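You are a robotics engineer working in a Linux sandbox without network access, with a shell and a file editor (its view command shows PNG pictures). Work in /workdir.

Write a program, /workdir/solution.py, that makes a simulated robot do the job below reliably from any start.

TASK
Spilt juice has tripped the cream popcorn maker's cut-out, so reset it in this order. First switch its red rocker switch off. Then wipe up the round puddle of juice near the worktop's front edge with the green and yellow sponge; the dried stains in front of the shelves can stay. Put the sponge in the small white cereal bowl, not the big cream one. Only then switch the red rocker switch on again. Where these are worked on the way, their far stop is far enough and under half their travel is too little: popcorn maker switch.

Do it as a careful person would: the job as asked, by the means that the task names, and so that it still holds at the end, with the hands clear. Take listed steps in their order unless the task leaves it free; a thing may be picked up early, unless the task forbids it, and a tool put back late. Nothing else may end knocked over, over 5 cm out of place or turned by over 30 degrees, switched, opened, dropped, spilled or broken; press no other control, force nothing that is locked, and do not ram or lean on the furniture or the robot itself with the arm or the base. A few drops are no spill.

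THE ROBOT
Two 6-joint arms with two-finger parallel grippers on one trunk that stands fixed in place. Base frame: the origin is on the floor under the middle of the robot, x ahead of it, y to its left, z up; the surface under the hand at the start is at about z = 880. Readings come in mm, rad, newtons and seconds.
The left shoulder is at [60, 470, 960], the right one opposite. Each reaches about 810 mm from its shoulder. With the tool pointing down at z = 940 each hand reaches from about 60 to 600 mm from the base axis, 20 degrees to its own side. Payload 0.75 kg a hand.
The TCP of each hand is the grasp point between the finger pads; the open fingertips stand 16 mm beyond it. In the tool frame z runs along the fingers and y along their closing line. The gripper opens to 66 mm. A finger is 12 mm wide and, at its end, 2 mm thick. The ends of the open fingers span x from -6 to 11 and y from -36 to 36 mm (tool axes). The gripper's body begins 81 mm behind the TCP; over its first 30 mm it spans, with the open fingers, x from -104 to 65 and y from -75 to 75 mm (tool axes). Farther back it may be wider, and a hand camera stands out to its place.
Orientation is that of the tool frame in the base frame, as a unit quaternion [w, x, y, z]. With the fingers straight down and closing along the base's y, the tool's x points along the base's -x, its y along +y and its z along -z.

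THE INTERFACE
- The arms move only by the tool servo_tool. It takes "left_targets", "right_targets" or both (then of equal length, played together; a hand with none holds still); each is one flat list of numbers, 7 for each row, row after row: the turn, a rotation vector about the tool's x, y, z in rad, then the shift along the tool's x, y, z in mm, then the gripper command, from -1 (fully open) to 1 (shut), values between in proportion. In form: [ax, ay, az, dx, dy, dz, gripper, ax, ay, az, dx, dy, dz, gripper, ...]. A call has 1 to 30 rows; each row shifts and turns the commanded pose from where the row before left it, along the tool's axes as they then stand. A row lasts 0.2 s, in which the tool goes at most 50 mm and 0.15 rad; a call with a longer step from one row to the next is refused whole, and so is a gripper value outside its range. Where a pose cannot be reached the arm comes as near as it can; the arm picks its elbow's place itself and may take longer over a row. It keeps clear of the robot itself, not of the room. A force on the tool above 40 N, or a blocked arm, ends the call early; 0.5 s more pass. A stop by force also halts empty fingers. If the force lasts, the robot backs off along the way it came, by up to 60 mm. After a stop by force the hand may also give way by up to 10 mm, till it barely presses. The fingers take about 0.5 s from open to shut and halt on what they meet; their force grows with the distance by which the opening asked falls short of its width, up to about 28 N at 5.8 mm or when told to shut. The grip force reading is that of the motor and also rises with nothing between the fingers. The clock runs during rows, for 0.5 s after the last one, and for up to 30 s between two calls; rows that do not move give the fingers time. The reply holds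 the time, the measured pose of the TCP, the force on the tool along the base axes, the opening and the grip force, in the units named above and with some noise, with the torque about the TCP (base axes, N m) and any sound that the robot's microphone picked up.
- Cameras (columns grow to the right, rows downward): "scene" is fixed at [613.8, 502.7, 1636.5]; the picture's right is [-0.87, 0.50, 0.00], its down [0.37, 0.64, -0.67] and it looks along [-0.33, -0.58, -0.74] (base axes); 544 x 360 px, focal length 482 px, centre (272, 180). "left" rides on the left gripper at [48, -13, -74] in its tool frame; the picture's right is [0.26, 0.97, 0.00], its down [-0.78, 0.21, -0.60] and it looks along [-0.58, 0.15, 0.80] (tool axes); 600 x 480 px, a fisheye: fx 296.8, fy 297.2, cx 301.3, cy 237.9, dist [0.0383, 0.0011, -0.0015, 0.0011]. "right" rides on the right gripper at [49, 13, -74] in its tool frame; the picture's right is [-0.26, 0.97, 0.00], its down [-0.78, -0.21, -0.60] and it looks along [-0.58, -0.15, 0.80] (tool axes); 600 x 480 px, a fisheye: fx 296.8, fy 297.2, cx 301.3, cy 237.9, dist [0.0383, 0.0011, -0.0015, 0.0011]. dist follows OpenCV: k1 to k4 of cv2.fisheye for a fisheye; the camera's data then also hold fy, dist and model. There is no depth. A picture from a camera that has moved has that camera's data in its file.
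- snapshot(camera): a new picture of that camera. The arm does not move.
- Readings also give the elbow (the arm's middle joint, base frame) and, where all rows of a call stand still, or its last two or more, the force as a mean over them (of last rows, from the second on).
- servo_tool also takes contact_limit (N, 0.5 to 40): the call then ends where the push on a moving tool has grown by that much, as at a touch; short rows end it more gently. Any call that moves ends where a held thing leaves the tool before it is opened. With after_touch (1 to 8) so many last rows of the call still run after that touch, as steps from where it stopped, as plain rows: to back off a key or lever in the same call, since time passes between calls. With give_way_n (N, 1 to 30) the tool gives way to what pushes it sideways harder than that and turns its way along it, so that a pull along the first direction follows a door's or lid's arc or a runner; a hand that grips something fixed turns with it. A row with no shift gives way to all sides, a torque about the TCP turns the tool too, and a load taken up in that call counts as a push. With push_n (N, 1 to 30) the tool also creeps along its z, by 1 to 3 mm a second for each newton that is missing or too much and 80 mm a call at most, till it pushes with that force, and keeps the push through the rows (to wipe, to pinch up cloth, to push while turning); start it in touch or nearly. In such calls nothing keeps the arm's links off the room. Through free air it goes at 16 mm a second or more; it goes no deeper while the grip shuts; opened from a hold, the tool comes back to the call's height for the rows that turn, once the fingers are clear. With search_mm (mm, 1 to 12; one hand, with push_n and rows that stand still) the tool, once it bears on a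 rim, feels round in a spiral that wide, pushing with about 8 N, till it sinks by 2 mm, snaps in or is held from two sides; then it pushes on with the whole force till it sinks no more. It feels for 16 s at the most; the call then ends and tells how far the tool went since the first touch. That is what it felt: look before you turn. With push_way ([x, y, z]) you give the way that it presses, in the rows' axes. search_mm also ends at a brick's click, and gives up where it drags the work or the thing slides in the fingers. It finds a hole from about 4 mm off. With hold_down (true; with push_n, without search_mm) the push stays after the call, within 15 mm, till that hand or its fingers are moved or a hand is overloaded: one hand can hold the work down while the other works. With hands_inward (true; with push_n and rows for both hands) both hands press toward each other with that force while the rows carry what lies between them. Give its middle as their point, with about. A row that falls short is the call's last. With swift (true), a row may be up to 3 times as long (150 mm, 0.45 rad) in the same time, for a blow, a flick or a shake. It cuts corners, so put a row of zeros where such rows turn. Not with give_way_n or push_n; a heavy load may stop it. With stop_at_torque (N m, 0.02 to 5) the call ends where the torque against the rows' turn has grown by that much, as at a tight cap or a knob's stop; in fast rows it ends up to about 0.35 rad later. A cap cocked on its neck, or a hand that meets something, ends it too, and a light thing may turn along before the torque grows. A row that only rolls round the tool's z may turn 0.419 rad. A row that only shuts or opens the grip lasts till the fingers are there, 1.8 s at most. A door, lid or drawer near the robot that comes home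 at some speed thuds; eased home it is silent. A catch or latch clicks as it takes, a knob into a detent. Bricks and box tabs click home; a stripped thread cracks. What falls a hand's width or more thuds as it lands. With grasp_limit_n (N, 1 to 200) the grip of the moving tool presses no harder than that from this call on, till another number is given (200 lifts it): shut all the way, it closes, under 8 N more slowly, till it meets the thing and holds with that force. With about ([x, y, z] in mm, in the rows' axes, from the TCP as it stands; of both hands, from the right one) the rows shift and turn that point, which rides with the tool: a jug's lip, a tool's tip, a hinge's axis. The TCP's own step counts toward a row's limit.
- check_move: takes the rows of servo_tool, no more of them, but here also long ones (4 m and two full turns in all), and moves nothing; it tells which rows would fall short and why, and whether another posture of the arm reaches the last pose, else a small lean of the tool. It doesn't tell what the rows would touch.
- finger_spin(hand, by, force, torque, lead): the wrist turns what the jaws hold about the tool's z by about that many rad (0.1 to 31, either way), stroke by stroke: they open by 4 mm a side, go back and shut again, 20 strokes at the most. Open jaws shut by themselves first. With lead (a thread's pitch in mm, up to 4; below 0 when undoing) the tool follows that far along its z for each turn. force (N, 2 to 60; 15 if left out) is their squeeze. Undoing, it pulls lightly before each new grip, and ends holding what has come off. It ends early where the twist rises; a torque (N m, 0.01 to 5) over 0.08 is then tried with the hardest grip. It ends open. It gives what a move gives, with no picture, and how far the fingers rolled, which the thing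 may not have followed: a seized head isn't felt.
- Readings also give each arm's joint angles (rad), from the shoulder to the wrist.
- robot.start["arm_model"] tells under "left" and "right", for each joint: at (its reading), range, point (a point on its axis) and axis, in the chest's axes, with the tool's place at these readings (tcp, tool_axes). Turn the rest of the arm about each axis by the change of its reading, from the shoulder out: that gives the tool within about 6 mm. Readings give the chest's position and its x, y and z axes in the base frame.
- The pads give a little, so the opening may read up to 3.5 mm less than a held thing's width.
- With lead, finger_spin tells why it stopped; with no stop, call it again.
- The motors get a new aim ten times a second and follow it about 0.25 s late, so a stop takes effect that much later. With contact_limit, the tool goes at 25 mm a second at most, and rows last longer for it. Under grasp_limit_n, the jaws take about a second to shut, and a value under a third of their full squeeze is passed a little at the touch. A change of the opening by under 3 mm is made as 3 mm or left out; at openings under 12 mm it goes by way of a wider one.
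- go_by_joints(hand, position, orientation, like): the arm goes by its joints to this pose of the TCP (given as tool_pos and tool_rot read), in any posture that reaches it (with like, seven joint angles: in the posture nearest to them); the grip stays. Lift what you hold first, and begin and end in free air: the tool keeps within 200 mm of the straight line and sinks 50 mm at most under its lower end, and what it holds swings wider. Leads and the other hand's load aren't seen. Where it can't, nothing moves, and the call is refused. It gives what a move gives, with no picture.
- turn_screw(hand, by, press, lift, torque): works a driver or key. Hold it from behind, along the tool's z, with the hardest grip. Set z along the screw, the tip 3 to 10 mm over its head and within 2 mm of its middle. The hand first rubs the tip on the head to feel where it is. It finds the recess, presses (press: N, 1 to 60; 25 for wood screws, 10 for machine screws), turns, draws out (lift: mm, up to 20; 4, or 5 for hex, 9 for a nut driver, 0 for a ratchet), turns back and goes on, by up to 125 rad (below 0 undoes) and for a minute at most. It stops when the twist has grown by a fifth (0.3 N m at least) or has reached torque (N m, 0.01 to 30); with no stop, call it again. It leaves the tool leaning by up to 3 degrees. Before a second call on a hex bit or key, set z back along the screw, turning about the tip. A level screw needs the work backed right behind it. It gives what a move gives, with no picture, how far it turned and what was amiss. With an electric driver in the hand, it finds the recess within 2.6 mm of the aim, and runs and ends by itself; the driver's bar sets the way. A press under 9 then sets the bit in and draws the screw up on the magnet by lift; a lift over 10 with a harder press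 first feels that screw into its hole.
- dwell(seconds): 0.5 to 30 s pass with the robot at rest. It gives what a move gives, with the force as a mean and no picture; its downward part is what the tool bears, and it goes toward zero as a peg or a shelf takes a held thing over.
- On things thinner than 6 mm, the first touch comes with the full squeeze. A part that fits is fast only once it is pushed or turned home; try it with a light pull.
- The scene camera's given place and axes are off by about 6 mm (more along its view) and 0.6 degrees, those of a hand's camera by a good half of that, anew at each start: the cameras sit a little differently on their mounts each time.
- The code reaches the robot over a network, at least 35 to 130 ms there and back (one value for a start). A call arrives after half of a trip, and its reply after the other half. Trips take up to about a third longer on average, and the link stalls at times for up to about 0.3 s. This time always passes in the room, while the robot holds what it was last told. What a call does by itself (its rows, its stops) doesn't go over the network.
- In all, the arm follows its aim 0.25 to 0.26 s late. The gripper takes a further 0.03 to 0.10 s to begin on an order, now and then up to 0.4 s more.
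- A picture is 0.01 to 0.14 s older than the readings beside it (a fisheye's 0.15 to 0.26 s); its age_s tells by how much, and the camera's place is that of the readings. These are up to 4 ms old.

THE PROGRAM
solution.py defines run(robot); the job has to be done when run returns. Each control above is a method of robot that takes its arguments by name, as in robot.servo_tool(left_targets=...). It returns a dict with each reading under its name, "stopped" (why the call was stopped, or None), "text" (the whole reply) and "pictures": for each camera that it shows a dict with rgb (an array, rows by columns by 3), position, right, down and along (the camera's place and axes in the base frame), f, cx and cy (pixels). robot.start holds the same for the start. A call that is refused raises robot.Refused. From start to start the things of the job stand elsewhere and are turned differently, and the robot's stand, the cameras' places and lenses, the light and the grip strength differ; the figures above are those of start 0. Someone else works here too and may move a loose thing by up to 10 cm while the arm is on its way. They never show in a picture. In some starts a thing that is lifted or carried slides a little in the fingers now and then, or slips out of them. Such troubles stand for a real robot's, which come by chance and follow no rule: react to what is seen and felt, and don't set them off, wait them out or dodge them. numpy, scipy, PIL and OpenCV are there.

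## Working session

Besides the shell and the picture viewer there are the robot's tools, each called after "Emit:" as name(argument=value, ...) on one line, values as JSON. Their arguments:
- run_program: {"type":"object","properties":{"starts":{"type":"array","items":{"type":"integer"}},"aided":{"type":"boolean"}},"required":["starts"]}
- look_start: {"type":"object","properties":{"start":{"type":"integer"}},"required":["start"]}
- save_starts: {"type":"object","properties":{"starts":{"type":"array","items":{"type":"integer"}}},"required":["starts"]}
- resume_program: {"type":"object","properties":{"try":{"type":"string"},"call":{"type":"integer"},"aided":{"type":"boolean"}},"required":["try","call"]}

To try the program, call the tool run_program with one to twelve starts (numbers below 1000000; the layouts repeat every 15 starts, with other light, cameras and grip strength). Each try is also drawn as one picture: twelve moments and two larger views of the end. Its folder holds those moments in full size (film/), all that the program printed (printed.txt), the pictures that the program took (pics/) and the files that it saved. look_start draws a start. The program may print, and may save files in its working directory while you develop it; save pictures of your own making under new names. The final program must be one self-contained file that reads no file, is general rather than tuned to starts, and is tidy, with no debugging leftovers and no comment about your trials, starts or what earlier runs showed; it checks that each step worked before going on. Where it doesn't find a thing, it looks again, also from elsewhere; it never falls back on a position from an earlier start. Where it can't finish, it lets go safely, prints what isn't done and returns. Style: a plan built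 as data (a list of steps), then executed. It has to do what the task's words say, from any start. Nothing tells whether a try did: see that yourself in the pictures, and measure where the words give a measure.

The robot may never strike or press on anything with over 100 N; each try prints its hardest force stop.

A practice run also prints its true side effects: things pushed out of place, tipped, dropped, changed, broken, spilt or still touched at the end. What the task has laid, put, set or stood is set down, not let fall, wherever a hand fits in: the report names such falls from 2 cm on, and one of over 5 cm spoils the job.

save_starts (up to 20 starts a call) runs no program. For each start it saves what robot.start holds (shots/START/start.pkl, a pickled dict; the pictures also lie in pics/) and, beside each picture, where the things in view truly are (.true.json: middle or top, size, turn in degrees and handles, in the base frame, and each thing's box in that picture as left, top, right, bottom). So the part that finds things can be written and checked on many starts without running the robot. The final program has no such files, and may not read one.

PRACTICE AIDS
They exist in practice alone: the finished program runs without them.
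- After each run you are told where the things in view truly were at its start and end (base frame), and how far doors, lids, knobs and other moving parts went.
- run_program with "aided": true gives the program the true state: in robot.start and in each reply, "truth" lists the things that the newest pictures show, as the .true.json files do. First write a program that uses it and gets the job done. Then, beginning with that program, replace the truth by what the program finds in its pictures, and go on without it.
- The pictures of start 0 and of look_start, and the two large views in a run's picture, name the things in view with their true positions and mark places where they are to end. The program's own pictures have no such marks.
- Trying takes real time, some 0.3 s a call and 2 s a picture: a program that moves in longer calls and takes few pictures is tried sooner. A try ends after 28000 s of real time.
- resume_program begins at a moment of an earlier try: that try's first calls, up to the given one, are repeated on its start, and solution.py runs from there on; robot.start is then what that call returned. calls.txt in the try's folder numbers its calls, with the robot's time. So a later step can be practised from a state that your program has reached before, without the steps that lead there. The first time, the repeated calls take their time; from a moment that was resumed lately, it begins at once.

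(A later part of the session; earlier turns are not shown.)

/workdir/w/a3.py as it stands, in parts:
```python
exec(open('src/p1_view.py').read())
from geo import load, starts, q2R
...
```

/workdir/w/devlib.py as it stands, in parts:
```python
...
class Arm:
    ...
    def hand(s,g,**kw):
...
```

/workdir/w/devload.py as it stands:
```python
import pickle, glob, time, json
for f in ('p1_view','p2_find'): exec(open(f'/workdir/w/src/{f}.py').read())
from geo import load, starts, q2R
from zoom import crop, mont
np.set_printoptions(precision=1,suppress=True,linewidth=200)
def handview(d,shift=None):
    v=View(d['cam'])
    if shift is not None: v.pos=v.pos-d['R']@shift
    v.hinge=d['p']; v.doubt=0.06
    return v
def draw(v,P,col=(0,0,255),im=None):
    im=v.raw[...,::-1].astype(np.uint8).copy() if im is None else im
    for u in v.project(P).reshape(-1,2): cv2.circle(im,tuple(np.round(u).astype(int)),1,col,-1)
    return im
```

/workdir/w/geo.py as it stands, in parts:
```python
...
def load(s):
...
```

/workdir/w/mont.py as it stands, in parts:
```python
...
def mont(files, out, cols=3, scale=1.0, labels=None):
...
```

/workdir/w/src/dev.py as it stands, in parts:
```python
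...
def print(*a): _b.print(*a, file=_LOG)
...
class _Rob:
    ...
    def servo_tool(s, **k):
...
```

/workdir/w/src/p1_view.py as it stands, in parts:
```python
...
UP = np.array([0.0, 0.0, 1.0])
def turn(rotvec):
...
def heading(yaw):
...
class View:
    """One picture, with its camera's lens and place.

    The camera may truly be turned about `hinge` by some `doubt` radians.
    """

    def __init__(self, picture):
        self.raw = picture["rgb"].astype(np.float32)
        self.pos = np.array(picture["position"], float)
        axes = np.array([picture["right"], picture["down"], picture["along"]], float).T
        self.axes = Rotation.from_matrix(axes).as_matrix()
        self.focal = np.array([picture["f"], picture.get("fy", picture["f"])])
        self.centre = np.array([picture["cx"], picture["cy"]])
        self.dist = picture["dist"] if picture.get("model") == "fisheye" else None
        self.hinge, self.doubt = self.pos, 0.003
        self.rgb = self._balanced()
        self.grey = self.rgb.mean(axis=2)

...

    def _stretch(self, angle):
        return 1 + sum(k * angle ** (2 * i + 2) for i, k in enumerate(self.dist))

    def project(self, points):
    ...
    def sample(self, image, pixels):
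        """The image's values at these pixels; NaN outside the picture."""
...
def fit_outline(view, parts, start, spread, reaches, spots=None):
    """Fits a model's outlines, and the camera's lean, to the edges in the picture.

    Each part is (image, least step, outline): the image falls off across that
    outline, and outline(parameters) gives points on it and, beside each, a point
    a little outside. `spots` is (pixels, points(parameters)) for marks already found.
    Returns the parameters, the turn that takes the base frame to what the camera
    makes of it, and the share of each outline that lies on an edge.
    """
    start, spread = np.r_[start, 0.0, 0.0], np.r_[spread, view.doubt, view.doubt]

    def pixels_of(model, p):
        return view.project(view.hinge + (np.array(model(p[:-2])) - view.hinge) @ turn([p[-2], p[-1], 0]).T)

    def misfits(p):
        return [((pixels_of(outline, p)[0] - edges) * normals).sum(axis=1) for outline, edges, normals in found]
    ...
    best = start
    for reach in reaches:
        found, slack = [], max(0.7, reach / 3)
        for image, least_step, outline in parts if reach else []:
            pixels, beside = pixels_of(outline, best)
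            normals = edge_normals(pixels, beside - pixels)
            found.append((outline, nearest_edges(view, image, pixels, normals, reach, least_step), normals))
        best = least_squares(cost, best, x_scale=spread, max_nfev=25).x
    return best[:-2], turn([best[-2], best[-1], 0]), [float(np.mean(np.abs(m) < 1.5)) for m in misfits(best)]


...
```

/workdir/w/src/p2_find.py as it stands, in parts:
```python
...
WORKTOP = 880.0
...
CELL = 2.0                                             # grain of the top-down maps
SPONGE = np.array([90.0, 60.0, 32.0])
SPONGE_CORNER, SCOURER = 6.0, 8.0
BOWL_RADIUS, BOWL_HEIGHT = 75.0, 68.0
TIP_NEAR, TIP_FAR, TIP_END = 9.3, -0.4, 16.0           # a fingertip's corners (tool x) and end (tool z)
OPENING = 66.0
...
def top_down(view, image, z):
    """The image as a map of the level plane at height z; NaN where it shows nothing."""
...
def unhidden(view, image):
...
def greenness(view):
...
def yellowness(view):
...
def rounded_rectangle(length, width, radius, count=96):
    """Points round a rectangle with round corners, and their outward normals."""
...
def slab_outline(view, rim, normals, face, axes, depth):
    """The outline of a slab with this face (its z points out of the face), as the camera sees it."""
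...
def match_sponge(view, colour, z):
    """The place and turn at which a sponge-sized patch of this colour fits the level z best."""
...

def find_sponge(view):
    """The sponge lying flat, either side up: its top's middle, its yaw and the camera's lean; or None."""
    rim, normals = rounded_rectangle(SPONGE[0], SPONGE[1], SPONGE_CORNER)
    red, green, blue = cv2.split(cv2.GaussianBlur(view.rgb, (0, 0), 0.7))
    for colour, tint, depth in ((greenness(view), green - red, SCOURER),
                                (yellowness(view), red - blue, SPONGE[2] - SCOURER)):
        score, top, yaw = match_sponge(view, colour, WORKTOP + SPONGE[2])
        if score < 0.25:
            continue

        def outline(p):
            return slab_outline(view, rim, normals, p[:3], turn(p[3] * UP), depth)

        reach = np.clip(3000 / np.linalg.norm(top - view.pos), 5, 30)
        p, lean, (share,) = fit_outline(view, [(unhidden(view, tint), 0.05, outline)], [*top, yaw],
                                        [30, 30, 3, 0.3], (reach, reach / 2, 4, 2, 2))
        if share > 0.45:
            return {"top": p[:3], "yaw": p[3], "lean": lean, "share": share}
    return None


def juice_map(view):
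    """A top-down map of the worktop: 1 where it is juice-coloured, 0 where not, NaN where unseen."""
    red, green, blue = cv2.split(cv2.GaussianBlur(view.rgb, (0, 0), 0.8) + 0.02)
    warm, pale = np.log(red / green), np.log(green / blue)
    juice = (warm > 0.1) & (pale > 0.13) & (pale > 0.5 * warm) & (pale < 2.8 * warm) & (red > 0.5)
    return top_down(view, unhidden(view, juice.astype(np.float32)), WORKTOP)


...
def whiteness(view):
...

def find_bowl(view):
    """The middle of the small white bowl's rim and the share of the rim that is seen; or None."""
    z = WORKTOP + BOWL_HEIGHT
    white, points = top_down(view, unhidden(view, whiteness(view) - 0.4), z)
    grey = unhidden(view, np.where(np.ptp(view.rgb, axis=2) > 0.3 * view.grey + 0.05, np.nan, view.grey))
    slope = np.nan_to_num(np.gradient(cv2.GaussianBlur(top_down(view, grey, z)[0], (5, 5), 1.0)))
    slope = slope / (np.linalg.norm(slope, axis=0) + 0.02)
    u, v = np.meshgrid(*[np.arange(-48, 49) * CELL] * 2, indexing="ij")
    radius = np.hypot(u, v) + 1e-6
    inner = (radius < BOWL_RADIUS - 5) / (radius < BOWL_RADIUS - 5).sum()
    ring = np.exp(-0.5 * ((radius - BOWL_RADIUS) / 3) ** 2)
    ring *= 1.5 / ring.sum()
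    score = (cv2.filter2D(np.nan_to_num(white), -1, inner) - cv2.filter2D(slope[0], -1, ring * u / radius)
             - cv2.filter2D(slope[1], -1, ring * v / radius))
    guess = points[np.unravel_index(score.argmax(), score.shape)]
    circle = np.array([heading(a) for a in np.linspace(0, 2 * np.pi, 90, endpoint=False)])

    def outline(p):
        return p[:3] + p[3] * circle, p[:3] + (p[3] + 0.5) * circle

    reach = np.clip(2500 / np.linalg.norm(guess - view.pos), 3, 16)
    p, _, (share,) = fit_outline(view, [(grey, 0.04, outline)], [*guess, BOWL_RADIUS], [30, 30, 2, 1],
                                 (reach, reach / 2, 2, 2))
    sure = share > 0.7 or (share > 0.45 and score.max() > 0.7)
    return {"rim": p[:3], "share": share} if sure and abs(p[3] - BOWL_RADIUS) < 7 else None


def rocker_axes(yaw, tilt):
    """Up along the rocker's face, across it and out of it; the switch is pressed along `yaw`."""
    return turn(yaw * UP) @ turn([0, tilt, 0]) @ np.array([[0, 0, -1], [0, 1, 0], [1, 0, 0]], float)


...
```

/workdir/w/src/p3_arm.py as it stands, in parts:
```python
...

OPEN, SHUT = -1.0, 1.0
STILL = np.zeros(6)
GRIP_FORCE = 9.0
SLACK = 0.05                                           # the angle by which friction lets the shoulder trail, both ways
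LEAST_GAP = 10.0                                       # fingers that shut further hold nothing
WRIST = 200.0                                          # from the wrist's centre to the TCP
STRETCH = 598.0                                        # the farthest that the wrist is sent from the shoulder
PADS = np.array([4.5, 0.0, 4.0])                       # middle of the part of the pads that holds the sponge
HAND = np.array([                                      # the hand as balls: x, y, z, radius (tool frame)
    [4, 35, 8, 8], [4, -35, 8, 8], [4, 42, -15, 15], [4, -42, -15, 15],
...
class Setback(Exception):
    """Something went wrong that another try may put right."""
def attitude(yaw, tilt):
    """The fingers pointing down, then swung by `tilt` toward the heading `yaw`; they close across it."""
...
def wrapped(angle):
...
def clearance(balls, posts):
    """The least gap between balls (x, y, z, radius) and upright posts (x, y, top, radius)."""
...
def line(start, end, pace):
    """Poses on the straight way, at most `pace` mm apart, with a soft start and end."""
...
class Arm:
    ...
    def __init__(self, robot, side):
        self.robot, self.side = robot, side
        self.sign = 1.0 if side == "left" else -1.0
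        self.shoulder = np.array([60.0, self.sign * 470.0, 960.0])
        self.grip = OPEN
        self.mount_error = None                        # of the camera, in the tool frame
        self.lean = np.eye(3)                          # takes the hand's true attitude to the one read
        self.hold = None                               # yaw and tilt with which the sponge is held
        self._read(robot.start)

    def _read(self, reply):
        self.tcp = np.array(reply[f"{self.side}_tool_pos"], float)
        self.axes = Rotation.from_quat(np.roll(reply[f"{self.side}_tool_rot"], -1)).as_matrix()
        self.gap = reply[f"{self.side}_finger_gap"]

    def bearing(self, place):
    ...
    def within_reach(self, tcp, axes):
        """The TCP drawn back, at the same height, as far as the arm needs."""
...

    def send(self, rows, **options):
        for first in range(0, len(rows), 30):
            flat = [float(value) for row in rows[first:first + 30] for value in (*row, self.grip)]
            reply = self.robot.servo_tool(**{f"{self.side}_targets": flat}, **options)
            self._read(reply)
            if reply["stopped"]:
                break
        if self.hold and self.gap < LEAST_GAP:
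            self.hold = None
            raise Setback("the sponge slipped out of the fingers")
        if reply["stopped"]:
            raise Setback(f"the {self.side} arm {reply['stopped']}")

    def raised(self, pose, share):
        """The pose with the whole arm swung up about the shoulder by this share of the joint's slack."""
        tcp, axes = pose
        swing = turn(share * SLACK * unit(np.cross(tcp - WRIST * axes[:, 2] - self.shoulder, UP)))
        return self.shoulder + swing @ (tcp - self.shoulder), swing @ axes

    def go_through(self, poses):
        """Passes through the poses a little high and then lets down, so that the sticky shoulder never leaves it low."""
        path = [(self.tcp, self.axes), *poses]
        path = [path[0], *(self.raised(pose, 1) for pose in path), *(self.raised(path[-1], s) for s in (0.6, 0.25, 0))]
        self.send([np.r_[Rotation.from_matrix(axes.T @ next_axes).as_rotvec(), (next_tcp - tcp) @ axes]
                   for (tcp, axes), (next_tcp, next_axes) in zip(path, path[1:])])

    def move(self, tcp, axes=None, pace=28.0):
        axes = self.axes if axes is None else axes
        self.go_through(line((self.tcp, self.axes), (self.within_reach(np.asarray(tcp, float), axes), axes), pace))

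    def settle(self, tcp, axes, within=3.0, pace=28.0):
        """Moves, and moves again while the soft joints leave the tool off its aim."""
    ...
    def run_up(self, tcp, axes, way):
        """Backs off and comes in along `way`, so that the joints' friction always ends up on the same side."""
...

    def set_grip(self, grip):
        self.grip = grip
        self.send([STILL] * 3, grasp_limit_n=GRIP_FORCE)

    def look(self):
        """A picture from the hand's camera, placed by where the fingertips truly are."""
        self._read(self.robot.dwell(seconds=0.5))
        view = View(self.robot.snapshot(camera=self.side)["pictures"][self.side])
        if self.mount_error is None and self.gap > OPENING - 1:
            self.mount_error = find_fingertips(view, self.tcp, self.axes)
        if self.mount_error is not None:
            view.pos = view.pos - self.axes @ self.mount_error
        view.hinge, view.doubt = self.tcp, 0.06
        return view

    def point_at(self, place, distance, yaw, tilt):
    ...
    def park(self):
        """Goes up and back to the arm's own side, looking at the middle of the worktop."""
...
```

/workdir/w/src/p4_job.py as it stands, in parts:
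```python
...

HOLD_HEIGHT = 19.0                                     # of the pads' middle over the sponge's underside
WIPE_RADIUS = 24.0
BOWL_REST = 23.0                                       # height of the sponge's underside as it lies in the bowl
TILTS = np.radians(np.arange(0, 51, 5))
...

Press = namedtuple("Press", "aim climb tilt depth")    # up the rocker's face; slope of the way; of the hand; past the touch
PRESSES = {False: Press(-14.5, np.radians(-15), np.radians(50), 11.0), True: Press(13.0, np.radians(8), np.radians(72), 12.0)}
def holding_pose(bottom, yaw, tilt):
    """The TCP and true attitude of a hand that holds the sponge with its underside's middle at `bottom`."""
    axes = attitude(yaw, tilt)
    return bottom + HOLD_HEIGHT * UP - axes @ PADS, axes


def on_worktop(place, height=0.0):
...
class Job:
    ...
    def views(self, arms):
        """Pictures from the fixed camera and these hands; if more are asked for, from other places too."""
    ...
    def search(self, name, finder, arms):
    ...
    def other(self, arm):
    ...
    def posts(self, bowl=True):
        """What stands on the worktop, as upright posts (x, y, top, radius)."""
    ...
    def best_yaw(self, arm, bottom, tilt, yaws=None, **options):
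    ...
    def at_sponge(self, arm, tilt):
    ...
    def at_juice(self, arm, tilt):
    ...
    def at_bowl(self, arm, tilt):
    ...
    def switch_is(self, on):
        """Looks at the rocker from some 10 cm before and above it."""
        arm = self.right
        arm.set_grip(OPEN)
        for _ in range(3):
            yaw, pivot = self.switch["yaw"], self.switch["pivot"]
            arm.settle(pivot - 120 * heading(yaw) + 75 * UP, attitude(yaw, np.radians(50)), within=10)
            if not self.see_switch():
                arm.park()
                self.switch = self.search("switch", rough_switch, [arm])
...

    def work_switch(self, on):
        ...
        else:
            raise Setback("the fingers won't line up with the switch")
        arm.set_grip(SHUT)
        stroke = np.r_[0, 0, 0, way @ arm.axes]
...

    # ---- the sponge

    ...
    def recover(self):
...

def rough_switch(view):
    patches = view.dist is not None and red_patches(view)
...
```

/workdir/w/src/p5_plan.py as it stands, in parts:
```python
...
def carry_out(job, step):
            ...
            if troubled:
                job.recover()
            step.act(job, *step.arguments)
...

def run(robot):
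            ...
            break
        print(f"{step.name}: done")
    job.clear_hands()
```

View /tmp/a.png

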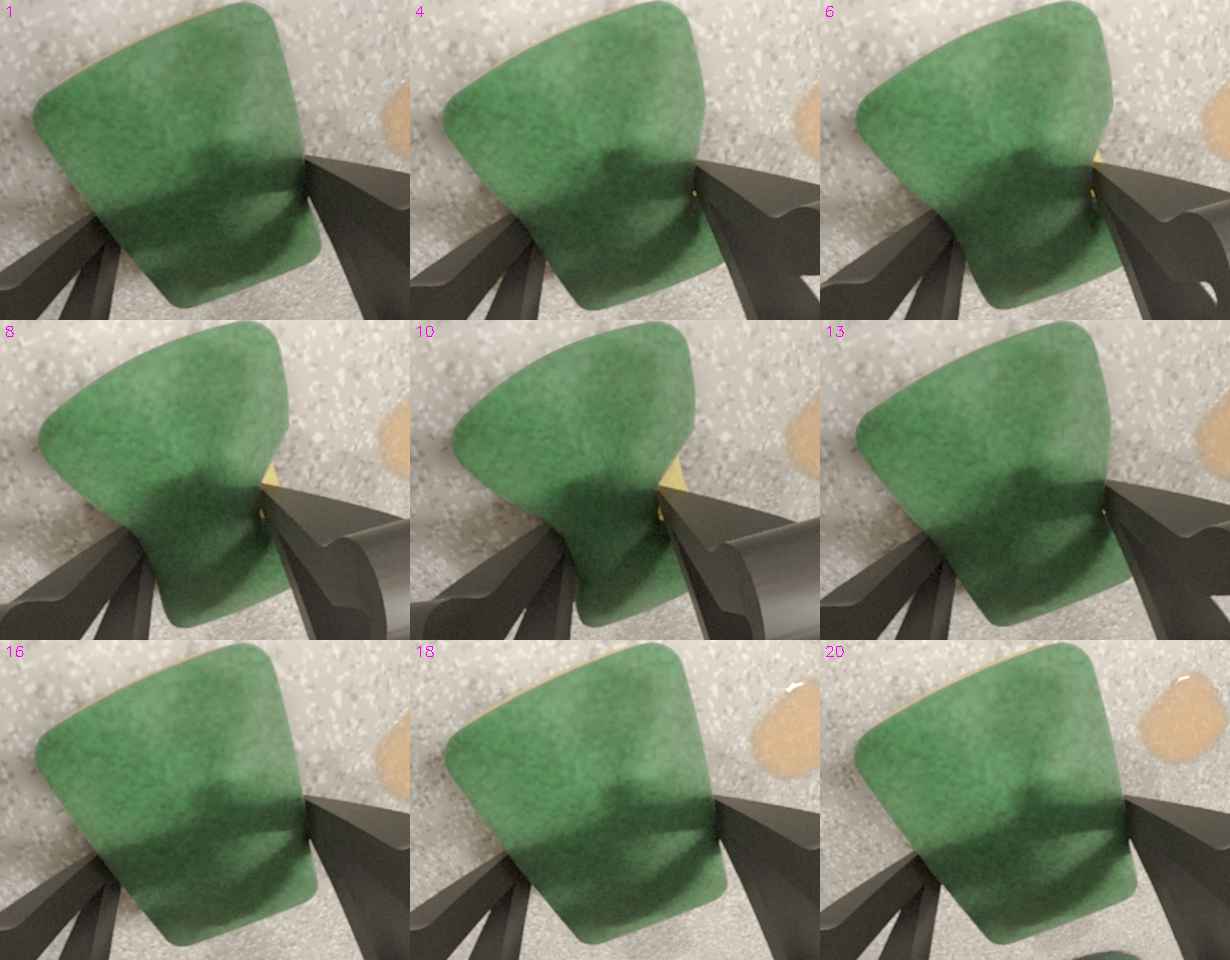

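```bash
cd /workdir/w; grep -n "find_sponge None" ../runs/018_start0/log.txt | tail -2 | cut -c1-100; n=$(grep "find_sponge None" ../runs/018_start0/log.txt | tail -1 | sed -E 's/ *v0*([0-9]+).*/\1/'); cat > t3.py <<EOF
from devload import *
ims=[]
for n in ($n-1,$n):
    d=pickle.load(open(f'/workdir/runs/018_start0/v{n:03d}.pkl','rb'))
    v=handview(d,d['mount']); print(match_sponge(v,greenness(v),912), find_sponge(v), d['truth']['sponge'])
    ims.append(np.ascontiguousarray(d['cam']['rgb'][...,::-1]))
mont(ims,'/tmp/a.png',2,0.8,['a','b'])
EOF
python3 t3.py | cut -c1-400
```

```text
70:   v028 hand find_sponge None | true [284.0, -233.0, 1081.0] 
193:   v070 hand find_sponge None | true [395.0, -188.0, 896.0] 
(np.float32(0.40078148), array([ 388., -192.,  912.]), np.float64(0.4188790204786391)) {'top': array([ 392.8, -186.1,  912.7]), 'yaw': np.float64(0.4399026705729036), 'lean': array([[ 1. ,  0. , -0. ],
       [ 0. ,  1. ,  0.1],
       [ 0. , -0.1,  1. ]]), 'share': 0.84375} {'name': 'sponge', 'centre': [396.0, -190.0, 896.0], 'corners': [[448.0, -202.0, 883.0], [428.0, -146.0, 897.0], [343.0, -177.0, 909.0], [364.0, -233.0, 883.0]], 'top_z': 912.0}
(np.float32(0.06300521), array([ 380., -206.,  912.]), np.float64(2.199114857512855)) None {'name': 'sponge', 'centre': [395.0, -188.0, 896.0], 'corners': [[448.0, -201.0, 883.0], [427.0, -145.0, 883.0], [343.0, -176.0, 883.0], [364.0, -232.0, 909.0]], 'top_z': 912.0}
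```

View /tmp/a.png

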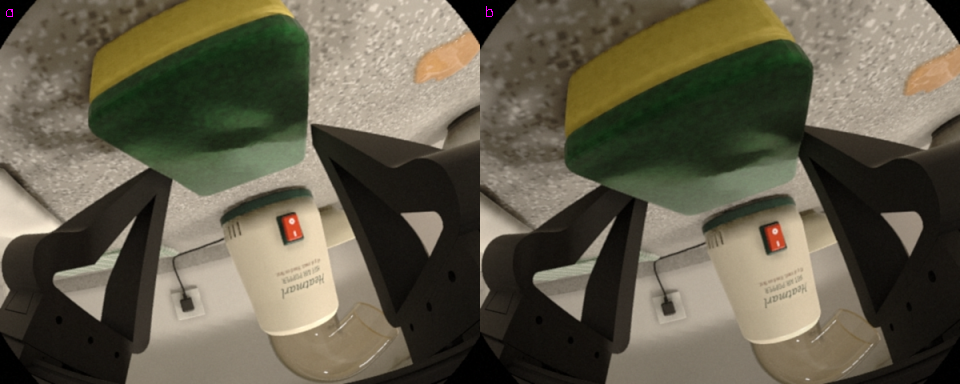

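```bash
cd /workdir/w; cp -r src src_v1; python3 - <<'EOF'
import re
def sub(path, old, new):
    s=open(path).read(); assert s.count(old)==1, (path, old[:50], s.count(old)); open(path,'w').write(s.replace(old,new))
P1,P2,P3='src/p1_view.py','src/p2_find.py','src/p3_arm.py'
sub(P1,'''    The camera may truly be turned about `hinge` by some `doubt` radians.
''','''    The camera's place is already set right for `lean`; it may still be turned about `hinge` by some `doubt` radians.
''')
sub(P1,"self.hinge, self.doubt = self.pos, 0.003","self.hinge, self.lean, self.doubt = self.pos, np.eye(3), 0.003")
sub(P1,'''    def _stretch(self, angle):''','''    def ride_on(self, tcp, lean):
        """Marks the camera as a hand's, whose attitude is read with this lean."""
        self.hinge, self.lean, self.doubt = tcp, lean, 0.06
        self.pos, self.axes = tcp + (self.pos - tcp) @ lean, lean.T @ self.axes

    def _stretch(self, angle):''')
sub(P1,'''    Returns the parameters, the turn that takes the base frame to what the camera
    makes of it, and the share of each outline that lies on an edge.''','''    Returns the parameters, the lean (the turn that takes the camera's true attitude
    to the one read) and the share of each outline that lies on an edge.''')
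sub(P1,"    return best[:-2], turn([best[-2], best[-1], 0]), [float(np.mean(np.abs(m) < 1.5)) for m in misfits(best)]",
"    shares = [float(np.mean(np.abs(misfit) < 1.5)) for misfit in misfits(best)]\n    return best[:-2], view.lean @ turn([best[-2], best[-1], 0]), shares")
s=open(P2).read()
a=s.index('def find_sponge(view):'); b=s.index('def juice_map(view):')
s=s[:a]+'''def fit_sponge(view, top, yaw, green_up, reach):
    """Fits the outline of the sponge's upper layer, from this guess on."""
    rim, normals = rounded_rectangle(SPONGE[0], SPONGE[1], SPONGE_CORNER)
    red, green, blue = cv2.split(cv2.GaussianBlur(view.rgb, (0, 0), 0.7))
    tint, depth = (green - red, SCOURER) if green_up else (red - blue, SPONGE[2] - SCOURER)

    def outline(p):
        return slab_outline(view, rim, normals, p[:3], turn(p[3] * UP), depth)

    p, lean, (share,) = fit_outline(view, [(unhidden(view, tint), 0.05, outline)], [*top, yaw],
                                    [30, 30, 4, 0.3], (reach, reach / 2, 4, 2, 2))
    return {"top": p[:3], "yaw": p[3], "green_up": green_up, "lean": lean, "share": share}


def find_sponge(view, last=None):
    """The sponge lying flat, either side up: its top's middle, its yaw and the camera's lean; or None."""
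    if last:
        found = fit_sponge(view, last["top"], last["yaw"], last["green_up"], 16)
        if found["share"] > 0.65:
            return found
    for green_up, colour in ((True, greenness(view)), (False, yellowness(view))):
        score, top, yaw = match_sponge(view, colour, WORKTOP + SPONGE[2])
        if score > 0.25:
            found = fit_sponge(view, top, yaw, green_up, np.clip(3000 / np.linalg.norm(top - view.pos), 5, 30))
            if found["share"] > 0.45:
                return found
    return None


def sponge_colour(view):
    return np.maximum(greenness(view), yellowness(view))


'''+s[b:]
open(P2,'w').write(s)

sub(P3,'''OPEN, SHUT = -1.0, 1.0
STILL = np.zeros(6)
GRIP_FORCE = 9.0
''','''STILL = np.zeros(6)
GRIP_LIMIT = 9.0
LEAST_SQUEEZE = 1.2                                    # resting fingers that press less hold nothing
''')
sub(P3,"LEAST_GAP = 10.0                                       # fingers that shut further hold nothing\n","")
sub(P3,"STRETCH = 598.0 ","STRETCH = 590.0 ")
sub(P3,"PADS = np.array([4.5, 0.0, 4.0])                       # middle of the part of the pads that holds the sponge\n","")
sub(P3,"        self.grip = OPEN\n","        self.opening = OPENING                         # as asked of the fingers\n")
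sub(P3,"self.hold = None                               # yaw and tilt with which the sponge is held","self.hold = None                               # how it holds the sponge")
sub(P3,'''        self.gap = reply[f"{self.side}_finger_gap"]
''','''        self.gap, self.squeeze = reply[f"{self.side}_finger_gap"], reply[f"{self.side}_finger_force"]
''')
s=open(P3).read()
a=s.index('    def send(self'); b=s.index('    def raised(self')
s=s[:a]+'''    def send(self, rows, **options):
        """Plays the rows; tells whether to their end. Foam that gives in the grip can pass for a slip and end them early."""
        grip = 1 - 2 * self.opening / OPENING
        for first in range(0, len(rows), 30):
            flat = [float(value) for row in rows[first:first + 30] for value in (*row, grip)]
            reply = self.robot.servo_tool(**{f"{self.side}_targets": flat}, **options)
            self._read(reply)
            if self.hold and self.squeeze < LEAST_SQUEEZE:
                self.hold = None
                raise Setback("the sponge slipped out of the fingers")
            if reply["stopped"] and "left the tool" not in reply["stopped"]:
                raise Setback(f"the {self.side} arm {reply['stopped']}")
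            if reply["stopped"]:
                return False
        return True

    def nudge(self, shift):
        """A short, slow shift of the command, which leaves the joints' friction on the side where it is."""
        count = int(np.linalg.norm(shift) / 4) + 1
        self.send([np.r_[0, 0, 0, shift @ self.axes / count]] * count)

'''+s[b:]
s=s.replace('''        self.send([np.r_[Rotation.from_matrix(axes.T @ next_axes).as_rotvec(), (next_tcp - tcp) @ axes]
                   for (tcp''','''        return self.send([np.r_[Rotation.from_matrix(axes.T @ next_axes).as_rotvec(), (next_tcp - tcp) @ axes]
                          for (tcp''')
s=s.replace('''        self.go_through(line((self.tcp, self.axes), (self.within_reach(np.asarray(tcp, float), axes), axes), pace))
''','''        aim = (self.within_reach(np.asarray(tcp, float), axes), axes)
        if not any(self.go_through(line((self.tcp, self.axes), aim, pace)) for _ in range(5)):
            raise Setback("the sponge keeps sliding in the fingers")
''')
s=s.replace('''    def set_grip(self, grip):
        self.grip = grip
        self.send([STILL] * 3, grasp_limit_n=GRIP_FORCE)
''','''    def open_to(self, opening):
        self.opening = opening
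        if abs(self.gap - opening) > 2:
            any(self.send([STILL] * 3, grasp_limit_n=GRIP_LIMIT) for _ in range(6))
''')
s=s.replace("        view.hinge, view.doubt = self.tcp, 0.06\n","        view.ride_on(self.tcp, self.lean)\n")
open(P3,'w').write(s)

P4='src/p4_job.py'
s=open(P4).read()
s=s.replace('''HOLD_HEIGHT = 19.0                                     # of the pads' middle over the sponge's underside
''','''ROLL = np.radians(7.5)                                 # of the hand as it goes down round the sponge, one finger first
GRIP_DEPTH = 17.5                                      # of that finger's tip under the sponge's top
HOLD_HEIGHT = 20.0                                     # of the fingertips' middle over the sponge's underside
SQUEEZED = 47.0                                        # the opening that holds the sponge
LAST_GAP = 9.0                                         # left under the sponge at release, so that it slides out of the fingers
''')
s=s.replace('''Press = namedtuple(''','''Grasp = namedtuple("Grasp", "yaw tilt side")           # side: of the finger that goes first, along the tool's y
Hold = namedtuple("Hold", "yaw tilt sag")              # sag: by how much the TCP reads high
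Press = namedtuple(''')
s=s.replace("axes @ PADS, axes","axes @ [(TIP_NEAR + TIP_FAR) / 2, 0, TIP_END], axes")
s=s.replace("arm.set_grip(OPEN)","arm.open_to(OPENING)").replace("arm.set_grip(SHUT)","arm.open_to(0)")
a=s.index('    # ---- the sponge'); b=s.index('def rough_switch')
s=s[:a]+'''    # ---- picking the sponge up

    def sight_sponge(self, arm, last=None):
        """Looks at the sponge under the hand; tells how far it lies from where it was taken to be."""
        found = find_sponge(arm.look(), last)
        if found is None:
            raise Setback("the sponge is no longer under the hand")
        moved = np.linalg.norm((found["top"] - self.sponge["top"])[:2])
        self.sponge, arm.lean = found, found["lean"]
        return moved

    def along_sponge(self, yaw):
        """The heading along the sponge that is nearest to `yaw`."""
        return yaw + wrapped(2 * (self.sponge["yaw"] - yaw)) / 2

    def flank(self, grasp):
        """The middle of the top edge that the first finger passes, and the ways along it, out from it and up."""
        ways = turn(self.along_sponge(grasp.yaw) * UP) * [1, grasp.side, 1]
        return self.sponge["top"] + SPONGE[1] / 2 * ways[:, 1], ways

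    def flank_pose(self, arm, grasp, out, up):
        """The pose, as read, that has the first fingertip so far out from that edge and above it."""
        edge, ways = self.flank(grasp)
        axes = turn(-grasp.side * ROLL * ways[:, 0]) @ attitude(self.along_sponge(grasp.yaw), grasp.tilt)
        return edge + ways @ [-3, out, up] - axes @ [TIP_NEAR, grasp.side * OPENING / 2, TIP_END], arm.lean @ axes

    def sight_fingertip(self, arm, grasp):
        """Looks how far the first fingertip is along that edge, out from it and above it."""
        if self.sight_sponge(arm, self.sponge) > 20:
            raise Setback("the sponge was moved")
        edge, ways = self.flank(grasp)
        return (arm.tcp + arm.lean.T @ arm.axes @ [TIP_NEAR, grasp.side * OPENING / 2, TIP_END] - edge) @ ways

    def hover_over_sponge(self, arm, tilt):
        """Brings the open fingers just over the sponge, the first one well clear of its flank; returns the grasp."""
        for _ in range(4):
            yaw = self.at_sponge(arm, tilt)[1]
            tcp, axes = holding_pose(on_worktop(self.sponge["top"], 85) - 25 * heading(yaw), yaw, tilt)
            arm.settle(tcp, arm.lean @ axes, within=10)
            if self.sight_sponge(arm) < 30:
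                break
        grasp = Grasp(yaw, tilt, np.sign(wrapped(yaw - arm.bearing(self.sponge["top"]))) or 1)
        arm.move(*self.flank_pose(arm, grasp, 6, 35), pace=12)
        self.sight_fingertip(arm, grasp)
        for _ in range(6):
            arm.run_up(*self.flank_pose(arm, grasp, 6, 7), -UP)
            along, out, up = self.sight_fingertip(arm, grasp)
            twist = Rotation.from_matrix(arm.axes.T @ self.flank_pose(arm, grasp, 0, 0)[1]).magnitude()
            if abs(along + 3) < 7 and 3.5 < out < 10 and up > -3 and twist < 0.05:
                return grasp
        raise Setback("the fingers won't line up with the sponge")

    def straddle(self, arm, grasp):
        """The open fingers clear the sponge by very little: the first goes down beside it and pushes it, which makes room for the other."""
        lean, ways = arm.lean, self.flank(grasp)[1]
        place = (arm.tcp - self.flank_pose(arm, grasp, 0, 0)[0]) @ ways
        for axis, aim, enough in ((2, -3.0, -1.5), (1, -1.5, 2.4), (2, -GRIP_DEPTH, 2.5 - GRIP_DEPTH)):
            for _ in range(5):
                if place[axis] < enough:
                    break
                arm.nudge((aim - place[axis]) * ways[:, axis])
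                place = self.sight_fingertip(arm, grasp)
            if place[axis] > enough or Rotation.from_matrix(arm.lean.T @ lean).magnitude() > np.radians(6):
                arm.lean = lean
                raise Setback("a finger has caught on the sponge")
        arm.lean = lean

    def pick_up(self, arm, tilt):
        arm.open_to(OPENING)
        grasp = self.hover_over_sponge(arm, tilt)
        try:
            self.straddle(arm, grasp)
            arm.open_to(SQUEEZED)
            if arm.squeeze < 2 * LEAST_SQUEEZE:
                raise Setback("the fingers did not close on the sponge")
        except Setback:
            self.let_go(arm, WORKTOP)
            raise
        tcp, axes = holding_pose(on_worktop(self.sponge["top"]), self.along_sponge(grasp.yaw), tilt)
        arm.hold = Hold(self.along_sponge(grasp.yaw), tilt, arm.tcp[2] - tcp[2])
        arm.move(arm.tcp + 25 * UP, pace=10)

    # ---- carrying it and putting it down

    def bring(self, arm, bottom, within=5.0, pace=10.0):
        """Moves the held sponge's underside straight to `bottom`."""
        tcp, axes = holding_pose(bottom + arm.hold.sag * UP, arm.hold.yaw, arm.hold.tilt)
        arm.settle(tcp, arm.lean @ axes, within, pace)

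    def carry(self, arm, place, yaw):
        """Takes the held sponge over `place`: low down, unless the bowl is there or on the way."""
        start = arm.tcp + TIP_END * arm.axes[:, 2]
        way = [[*(start + share * (place - start))[:2], 0, SPONGE[0] / 2 + 25] for share in np.linspace(0, 1, 15)]
        height = 25 if clearance(way, self.posts()[-1:]) > 0 else BOWL_HEIGHT + 30
        if start[2] - HOLD_HEIGHT < WORKTOP + height - 10:
            self.bring(arm, on_worktop(start, height), within=10, pace=15)
        arm.hold = arm.hold._replace(yaw=yaw)
        self.bring(arm, on_worktop(place, height), within=8, pace=20)

    def set_down(self, arm, bottom):
        self.bring(arm, bottom + (LAST_GAP + 12) * UP)
        self.bring(arm, bottom + LAST_GAP * UP, within=4, pace=6)
        self.let_go(arm, bottom[2])

    def let_go(self, arm, level):
        """Opens and lifts the hand. A sponge that clings to one finger is pinned on `level` by the other and drawn off."""
        arm.hold = None
        top = np.r_[arm.tcp[:2], level + SPONGE[2] + TIP_END]
        for _ in range(4):
            arm.open_to(OPENING)
            sizes = []
            for height in (20, 40):
                arm.move(top + height * UP, pace=8)
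                sizes.append((sponge_colour(arm.look()) > 0.5).mean())
            if sizes[1] < max(0.88 * sizes[0], 0.06):
                return
            arm.open_to(SQUEEZED)
            arm.move(top - 16 * UP, pace=8)
        raise Setback("the sponge clings to the fingers")

    def pass_over(self, giver, use):
        """Lays the held sponge where the other hand can take it for its use."""
        taker = self.other(giver)
        uses = sorted(((use(taker, tilt)[0], tilt) for tilt in TILTS), reverse=True)[:3]

        def merit(option):
            bottom, yaw = option
            if self.juice is not None and np.linalg.norm((bottom - self.juice)[:2]) < 95:
                return -np.inf
            taking = max(min(self.best_yaw(taker, bottom, tilt, [yaw, yaw + np.pi], rise=60)[0], ease)
                         for ease, tilt in uses)
            giving = self.ease(giver, bottom, yaw, giver.hold.tilt)
            return min(giving, taking) + 0.2 * (giving + taking)

        spots = [on_worktop([self.puddle["middle"][0] + x, y]) for x in range(-75, 91, 25) for y in range(-120, 121, 30)]
        bottom, yaw = max(itertools.product(spots, -giver.sign * np.radians([0, 30, 60, 75, 90, 120])), key=merit)
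        self.carry(giver, bottom, yaw)
        self.set_down(giver, bottom)
        giver.park()

    def holder(self):
        return next((arm for arm in self.arms if arm.hold), None)

    def fetch_sponge(self, use):
        """Gets the sponge into a hand that is well placed for `use`; returns that arm."""
        for _ in range(2):
            holder = self.holder()
            if holder:
                best = max(self.arms, key=lambda arm: max(use(arm, tilt)[0] for tilt in TILTS))
                if holder is best or use(holder, holder.hold.tilt)[0] > 0:
                    return holder
                self.pass_over(holder, use)
            self.sponge = self.search("sponge", find_sponge, self.arms)
            ease, arm, tilt = max(((min(self.at_sponge(arm, tilt)[0], use(arm, tilt)[0]), arm, tilt)
                                   for arm in self.arms for tilt in TILTS), key=lambda option: option[0])
            if ease < -15:
                _, arm, tilt = max(((self.at_sponge(arm, tilt)[0], arm, tilt)
                                    for arm in self.arms for tilt in TILTS[3:]), key=lambda option: option[0])
            self.other(arm).park()
            self.pick_up(arm, tilt)
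            if ease >= -15:
                return arm
        raise Setback("no hand can take the sponge there")

    # ---- wiping

    def wipe(self):
        arm = self.fetch_sponge(self.at_juice)
        self.carry(arm, self.juice, self.at_juice(arm, arm.hold.tilt)[1])
        self.bring(arm, on_worktop(self.juice), within=8, pace=8)
        angles = np.arange(0, 6 * np.pi + 0.01, np.pi / 6)
        radii = WIPE_RADIUS * np.minimum(np.minimum(angles, angles[::-1]) / (np.pi / 2), 1)
        path = np.array([radius * heading(angle) for radius, angle in zip(radii, angles)])
        rows = [np.r_[0, 0, 0, step @ arm.axes] for step in np.diff(path, axis=0)]
        arm.send([STILL] * 4 + rows, push_n=3, push_way=[float(v) for v in -UP @ arm.axes])
        self.bring(arm, on_worktop(self.juice, 25), within=8, pace=12)

    def worktop_is_dry(self):
        """Looks where the puddle was; what is left of it becomes the next aim."""
        arm = self.holder()
        if arm:
            self.carry(arm, self.puddle["middle"] + [-20, arm.sign * 150, 0], arm.hold.yaw)
        for view in self.views(self.arms):
            juice, points = juice_map(view)
            near = np.linalg.norm((points - self.puddle["middle"])[..., :2], axis=2) < self.puddle["radius"] + 25
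            wet = cv2.morphologyEx((near & (juice > 0.5)).astype(np.uint8), cv2.MORPH_OPEN, np.ones((2, 2))) > 0
            if wet.sum() * CELL ** 2 > 20:
                self.juice = points[wet].mean(axis=0)
                return False
            if view.dist is not None and np.isnan(juice[near]).mean() < 0.05:
                self.juice = None
                return True
        self.juice = None
        return True

    # ---- the bowl

    def sight_bowl(self, view):
        """Looks for the bowl near its last place; tells how far from there it is."""
        found = find_bowl(view, self.bowl["rim"])
        if found is None:
            raise Setback("the bowl is no longer under the hand")
        moved = np.linalg.norm((found["rim"] - self.bowl["rim"])[:2])
        self.bowl = found
        return moved

    def put_in_bowl(self):
        if not self.holder():
            self.bowl = self.search("cereal bowl", find_bowl, self.arms[::-1])
        arm = self.fetch_sponge(self.at_bowl)
        for _ in range(5):
            self.carry(arm, self.bowl["rim"], self.at_bowl(arm, arm.hold.tilt)[1])
            if self.sight_bowl(arm.look()) < 12:
                return self.set_down(arm, on_worktop(self.bowl["rim"], BOWL_REST))
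        raise Setback("the hand won't line up with the bowl")

    def sponge_is_in_bowl(self):
        arm = min(self.arms, key=lambda arm: np.linalg.norm(arm.tcp - self.bowl["rim"]))
        arm.point_at(self.bowl["rim"], 130, arm.bearing(self.bowl["rim"]), np.radians(35))
        view = arm.look()
        arm.park()
        self.sight_bowl(view)
        colour, points = top_down(view, unhidden(view, sponge_colour(view)), WORKTOP + BOWL_REST + SPONGE[2])
        inside = np.linalg.norm((points - self.bowl["rim"])[..., :2], axis=2) < BOWL_RADIUS
        return np.nansum(colour[inside]) * CELL ** 2 > 0.7 * SPONGE[0] * SPONGE[1]

    # ---- starting afresh, and ending

    def clear_hands(self):
        """Puts the sponge, if it is held, back where it was taken, and parks both hands open."""
        arm = self.holder()
        if arm:
            self.carry(arm, self.sponge["top"], self.at_sponge(arm, arm.hold.tilt)[1])
            self.set_down(arm, on_worktop(self.sponge["top"]))
        for arm in self.arms:
            arm.open_to(OPENING)
            arm.park()


'''+s[b:]
open(P4,'w').write(s)
P5='src/p5_plan.py'
sub(P5,"job.recover()","job.clear_hands()")
sub(P5,'''    job.clear_hands()
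''' if False else '''        print(f"{step.name}: done")
    job.clear_hands()
''','''        print(f"{step.name}: done")
    for _ in range(3):
        try:
            return job.clear_hands()
        except (Setback, robot.Refused) as trouble:
            print(f"clear the hands: {trouble}")
''')
EOF
grep -n "set_grip\|OPEN\b\|SHUT\|PADS" src/p*.py; cat devload.py | head -12
```

```text
src/p2_find.py:34:    black = cv2.morphologyEx(black.astype(np.uint8), cv2.MORPH_OPEN, np.ones((5, 5)))
src/p2_find.py:170:    count, labels = cv2.connectedComponents(cv2.morphologyEx(mask, cv2.MORPH_OPEN, disc))
src/p4_job.py:368:            wet = cv2.morphologyEx((near & (juice > 0.5)).astype(np.uint8), cv2.MORPH_OPEN, np.ones((2, 2))) > 0
import pickle, glob, time, json
for f in ('p1_view','p2_find'): exec(open(f'/workdir/w/src/{f}.py').read())
from geo import load, starts, q2R
from zoom import crop, mont
np.set_printoptions(precision=1,suppress=True,linewidth=200)
def handview(d,shift=None):
    v=View(d['cam'])
    if shift is not None: v.pos=v.pos-d['R']@shift
    v.hinge=d['p']; v.doubt=0.06
    return v
def draw(v,P,col=(0,0,255),im=None):
    im=v.raw[...,::-1].astype(np.uint8).copy() if im is None else im
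```

```bash
cd /workdir/w; python3 - <<'EOF'
P2='src/p2_find.py'
s=open(P2).read()
a=s.index('def find_bowl(view):'); b=s.index('def rocker_axes')
s=s[:a]+'''def find_bowl(view, near=None):
    """The middle of the small white bowl's rim, or None. Near a known place, a good part of the bright rim will do."""
    z = WORKTOP + BOWL_HEIGHT
    grey = unhidden(view, np.where(np.ptp(view.rgb, axis=2) > 0.3 * view.grey + 0.05, np.nan, view.grey))
    plan, points = top_down(view, grey, z)
    slope = np.nan_to_num(np.gradient(cv2.GaussianBlur(plan, (5, 5), 1.0)))
    slope = slope / (np.linalg.norm(slope, axis=0) + 0.02)
    u, v = np.meshgrid(*[np.arange(-48, 49) * CELL] * 2, indexing="ij")
    radius = np.hypot(u, v) + 1e-6
    ring = np.exp(-0.5 * ((radius - BOWL_RADIUS) / 3) ** 2)
    ring *= 1.5 / ring.sum()
    score = -cv2.filter2D(slope[0], -1, ring * u / radius) - cv2.filter2D(slope[1], -1, ring * v / radius)
    if near is None:
        white, inner = top_down(view, unhidden(view, whiteness(view) - 0.4), z)[0], radius < BOWL_RADIUS - 5
        score += cv2.filter2D(np.nan_to_num(white), -1, inner / inner.sum())
    else:
        score[np.linalg.norm((points - near)[..., :2], axis=2) > 135] = -1
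    guess = points[np.unravel_index(score.argmax(), score.shape)]
    circle = np.array([heading(a) for a in np.linspace(0, 2 * np.pi, 90, endpoint=False)])

    def outline(p):
        return p[:3] + p[3] * circle, p[:3] + (p[3] + 0.5) * circle

    reach = np.clip(2500 / np.linalg.norm(guess - view.pos), 3, 16)
    p, _, (share,) = fit_outline(view, [(grey, 0.04 if near is None else 0.12, outline)], [*guess, BOWL_RADIUS],
                                 [30, 30, 3, 1], (reach, reach / 2, 2, 2))
    seen = np.isfinite(view.sample(cv2.blur(grey, (1, 1)), view.project(outline(p)[0]))).mean()
    sure = share > 0.7 or (share > 0.45 and score.max() > 0.7) if near is None else share > max(0.2, 0.65 * seen)
    return {"rim": p[:3], "share": share, "seen": seen, "score": score.max(), "r": p[3]} if sure and abs(p[3] - BOWL_RADIUS) < 7 else None


'''+s[b:]
s=s.replace("view.sample(cv2.blur(grey, (1, 1)), view","view.sample(grey, view")
open(P2,'w').write(s)
s=open('devload.py').read()
s=s.replace("    v.hinge=d['p']; v.doubt=0.06\n","    v.ride_on(d['p'], d.get('lean', np.eye(3)))\n")
s+='''
def rv(run,n):
    d=pickle.load(open(f'/workdir/runs/{run}/v{int(n):03d}.pkl','rb'))
    return (View(d['cam']) if d['side']=='scene' else handview(d,d['mount'])), d
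'''
open('devload.py','w').write(s)
EOF
cat > t4.py <<'EOF'
from devload import *
for r,n in (('011_start0',45),('012_start0',30),('018_start0',19),('018_start0',26)):
    v,d=rv(r,n); t=d['truth']['cereal bowl']['centre']
    print(r,n,t,find_bowl(v,np.array([465,167,948.])), find_bowl(v,np.array([*d['p'][:2],948.])))
v,d=rv('018_start0',69); s=find_sponge(v); v,d=rv('018_start0',70); print(find_sponge(v,s))
EOF
python3 t4.py | cut -c1-420
```

```text
011_start0 45 [465.0, 167.0, 914.0] None None
012_start0 30 [516.0, 228.0, 914.0] None None
018_start0 19 [465.0, 167.0, 914.0] None None
018_start0 26 [465.0, 167.0, 914.0] None None
{'top': array([ 392.5, -185. ,  912.2]), 'yaw': np.float64(0.44939959581988953), 'green_up': True, 'lean': array([[ 1. ,  0. , -0. ],
       [ 0. ,  1. ,  0.1],
       [ 0. , -0.1,  1. ]]), 'share': 0.6875}
```

```bash
cd /workdir/w; cat > t4.py <<'EOF'
from devload import *
src=open('src/p2_find.py').read().replace(' if sure and abs(p[3] - BOWL_RADIUS) < 7 else None','').replace('"r": p[3]}','"r": p[3], "guess": guess, "lean": _}')
exec(src)
ims=[]
circle = np.array([heading(a) for a in np.linspace(0, 2 * np.pi, 90, endpoint=False)])
for r,n in (('011_start0',45),('012_start0',30)):
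    v,d=rv(r,n); t=d['truth']['cereal bowl']['centre']
    b=find_bowl(v,np.array([465,167,948.])); L=b.pop('lean'); print(r,n,t,d['p'],b,np.degrees(Rotation.from_matrix(L).as_rotvec()))
    im=draw(v,v.hinge+(b['rim']+b['r']*circle-v.hinge)@L.T); im=draw(v,b['guess']+75*circle,(255,0,0),im)
    grey = unhidden(v, np.where(np.ptp(v.rgb, axis=2) > 0.3 * v.grey + 0.05, np.nan, v.grey))
    im[np.isnan(grey)]//=3
    ims.append(im)
mont(ims,'/tmp/a.png',2,1,['a','b'])
EOF
python3 t4.py | cut -c1-420
```

```text
011_start0 45 [465.0, 167.0, 914.0] [469.7 170.8 995.1] {'rim': array([597.9, 232.1, 947.8]), 'share': 0.2222222222222222, 'seen': np.float64(0.4222222222222222), 'score': np.float32(0.12954628), 'r': np.float64(74.94203738465843), 'guess': array([586., 226., 948.])} [1.5 3.8 0. ]
012_start0 30 [516.0, 228.0, 914.0] [466.9 168.5 988.6] {'rim': array([515.9, 184.5, 948. ]), 'share': 0.044444444444444446, 'seen': np.float64(0.45555555555555555), 'score': np.float32(0.15760005), 'r': np.float64(75.0008447220434), 'guess': array([516., 190., 948.])} [-0.1 -0.1  0. ]
```

View /tmp/a.png

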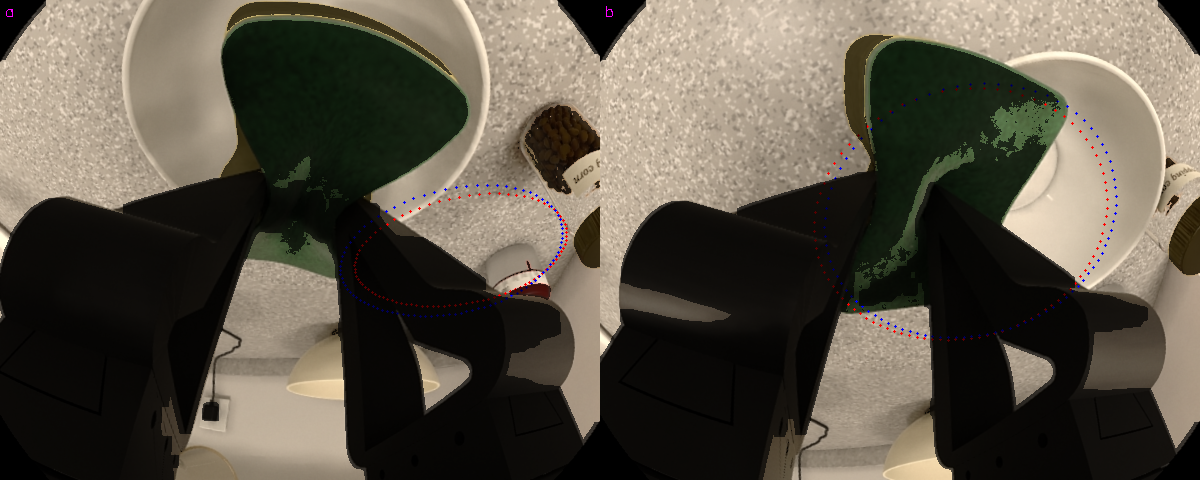

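```bash
cd /workdir/w; python3 - <<'EOF'
P2='src/p2_find.py'
s=open(P2).read()
a=s.index('def find_bowl(view, near'); b=s.index('def rocker_axes')
s=s[:a]+'''def colourless(view):
    """The grey picture, NaN where it shows the robot or something coloured."""
    return unhidden(view, np.where(np.ptp(view.rgb, axis=2) > 0.3 * view.grey + 0.05, np.nan, view.grey))


def fit_rim(view, guess, least_step):
    """Fits the bowl's rim from this guess on: its middle, the share of it on an edge and the share in sight."""
    grey, circle = colourless(view), np.array([heading(a) for a in np.linspace(0, 2 * np.pi, 90, endpoint=False)])

    def outline(p):
        return p[:3] + p[3] * circle, p[:3] + (p[3] + 0.5) * circle

    reach = np.clip(2500 / np.linalg.norm(guess - view.pos), 3, 16)
    p, _, (share,) = fit_outline(view, [(grey, least_step, outline)], [*guess, BOWL_RADIUS], [30, 30, 3, 1],
                                 (reach, reach / 2, 2, 2))
    in_sight = np.isfinite(view.sample(grey, view.project(outline(p)[0]))).mean()
    return p[:3], share * (abs(p[3] - BOWL_RADIUS) < 7), in_sight


def find_bowl(view):
    """The middle of the small white bowl's rim, or None."""
    white, points = top_down(view, unhidden(view, whiteness(view) - 0.4), WORKTOP + BOWL_HEIGHT)
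    plan, _ = top_down(view, colourless(view), WORKTOP + BOWL_HEIGHT)
    slope = np.nan_to_num(np.gradient(cv2.GaussianBlur(plan, (5, 5), 1.0)))
    slope = slope / (np.linalg.norm(slope, axis=0) + 0.02)
    u, v = np.meshgrid(*[np.arange(-48, 49) * CELL] * 2, indexing="ij")
    radius = np.hypot(u, v) + 1e-6
    inner = (radius < BOWL_RADIUS - 5) / (radius < BOWL_RADIUS - 5).sum()
    ring = np.exp(-0.5 * ((radius - BOWL_RADIUS) / 3) ** 2)
    ring *= 1.5 / ring.sum()
    score = (cv2.filter2D(np.nan_to_num(white), -1, inner) - cv2.filter2D(slope[0], -1, ring * u / radius)
             - cv2.filter2D(slope[1], -1, ring * v / radius))
    rim, share, _ = fit_rim(view, points[np.unravel_index(score.argmax(), score.shape)], 0.04)
    return {"rim": rim} if share > 0.7 or (share > 0.45 and score.max() > 0.7) else None


def find_bowl_near(view, place):
    """From close above, past the fingers and the sponge: the middle of the bright ring that is its rim, or None."""
    plan, points = top_down(view, cv2.blur(colourless(view), (3, 3)), WORKTOP + BOWL_HEIGHT)
    around = [cv2.GaussianBlur(layer, (0, 0), 3) for layer in (np.nan_to_num(plan), np.isfinite(plan).astype(np.float32))]
    ridge = np.nan_to_num(np.clip(plan - around[0] / (around[1] + 1e-6), -0.15, 0.15))
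    radius = np.hypot(*np.meshgrid(*[np.arange(-48, 49) * CELL] * 2))
    rings = [np.exp(-0.5 * ((radius - BOWL_RADIUS - more) / 1.5) ** 2) for more in (-8, -5, -2, 1, 4)]
    score = np.max([cv2.filter2D(ridge, -1, ring / ring.sum()) for ring in rings], axis=0)
    score[np.linalg.norm((points - place)[..., :2], axis=2) > 135] = -1
    rim, share, in_sight = fit_rim(view, points[np.unravel_index(score.argmax(), score.shape)], 0.1)
    return {"rim": rim, "share": share, "seen": in_sight, "score": 100 * score.max()} if share > max(0.2, 0.6 * in_sight) else None


'''+s[b:]
open(P2,'w').write(s)
s=open('src/p4_job.py').read()
s=s.replace('find_bowl(view, self.bowl["rim"])','find_bowl_near(view, self.bowl["rim"])')
open('src/p4_job.py','w').write(s)
EOF
cat > t4.py <<'EOF'
from devload import *
src=open('src/p2_find.py').read().replace(' if share > max(0.2, 0.6 * in_sight) else None','')
exec(src)
for r,n in (('011_start0',45),('012_start0',30),('018_start0',19),('018_start0',26),('018_start0',22),('018_start0',40)):
    v,d=rv(r,n); t=d['truth']['cereal bowl']['centre']
    print(r,n,t,d['p'],_fmt(find_bowl_near(v,d['p'])))
EOF
cat >> devload.py <<'EOF'
def _fmt(r): return r and ' '.join('%s=%s' % (k, v if isinstance(v, np.ndarray) else round(float(v), 2)) for k, v in r.items() if k!='lean')
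EOF
python3 t4.py | cut -c1-220
```

```text
Traceback (most recent call last):
  File "/workdir/w/t4.py", line 6, in <module>
    print(r,n,t,d['p'],_fmt(find_bowl_near(v,d['p'])))
                       ^^^^
NameError: name '_fmt' is not defined
```

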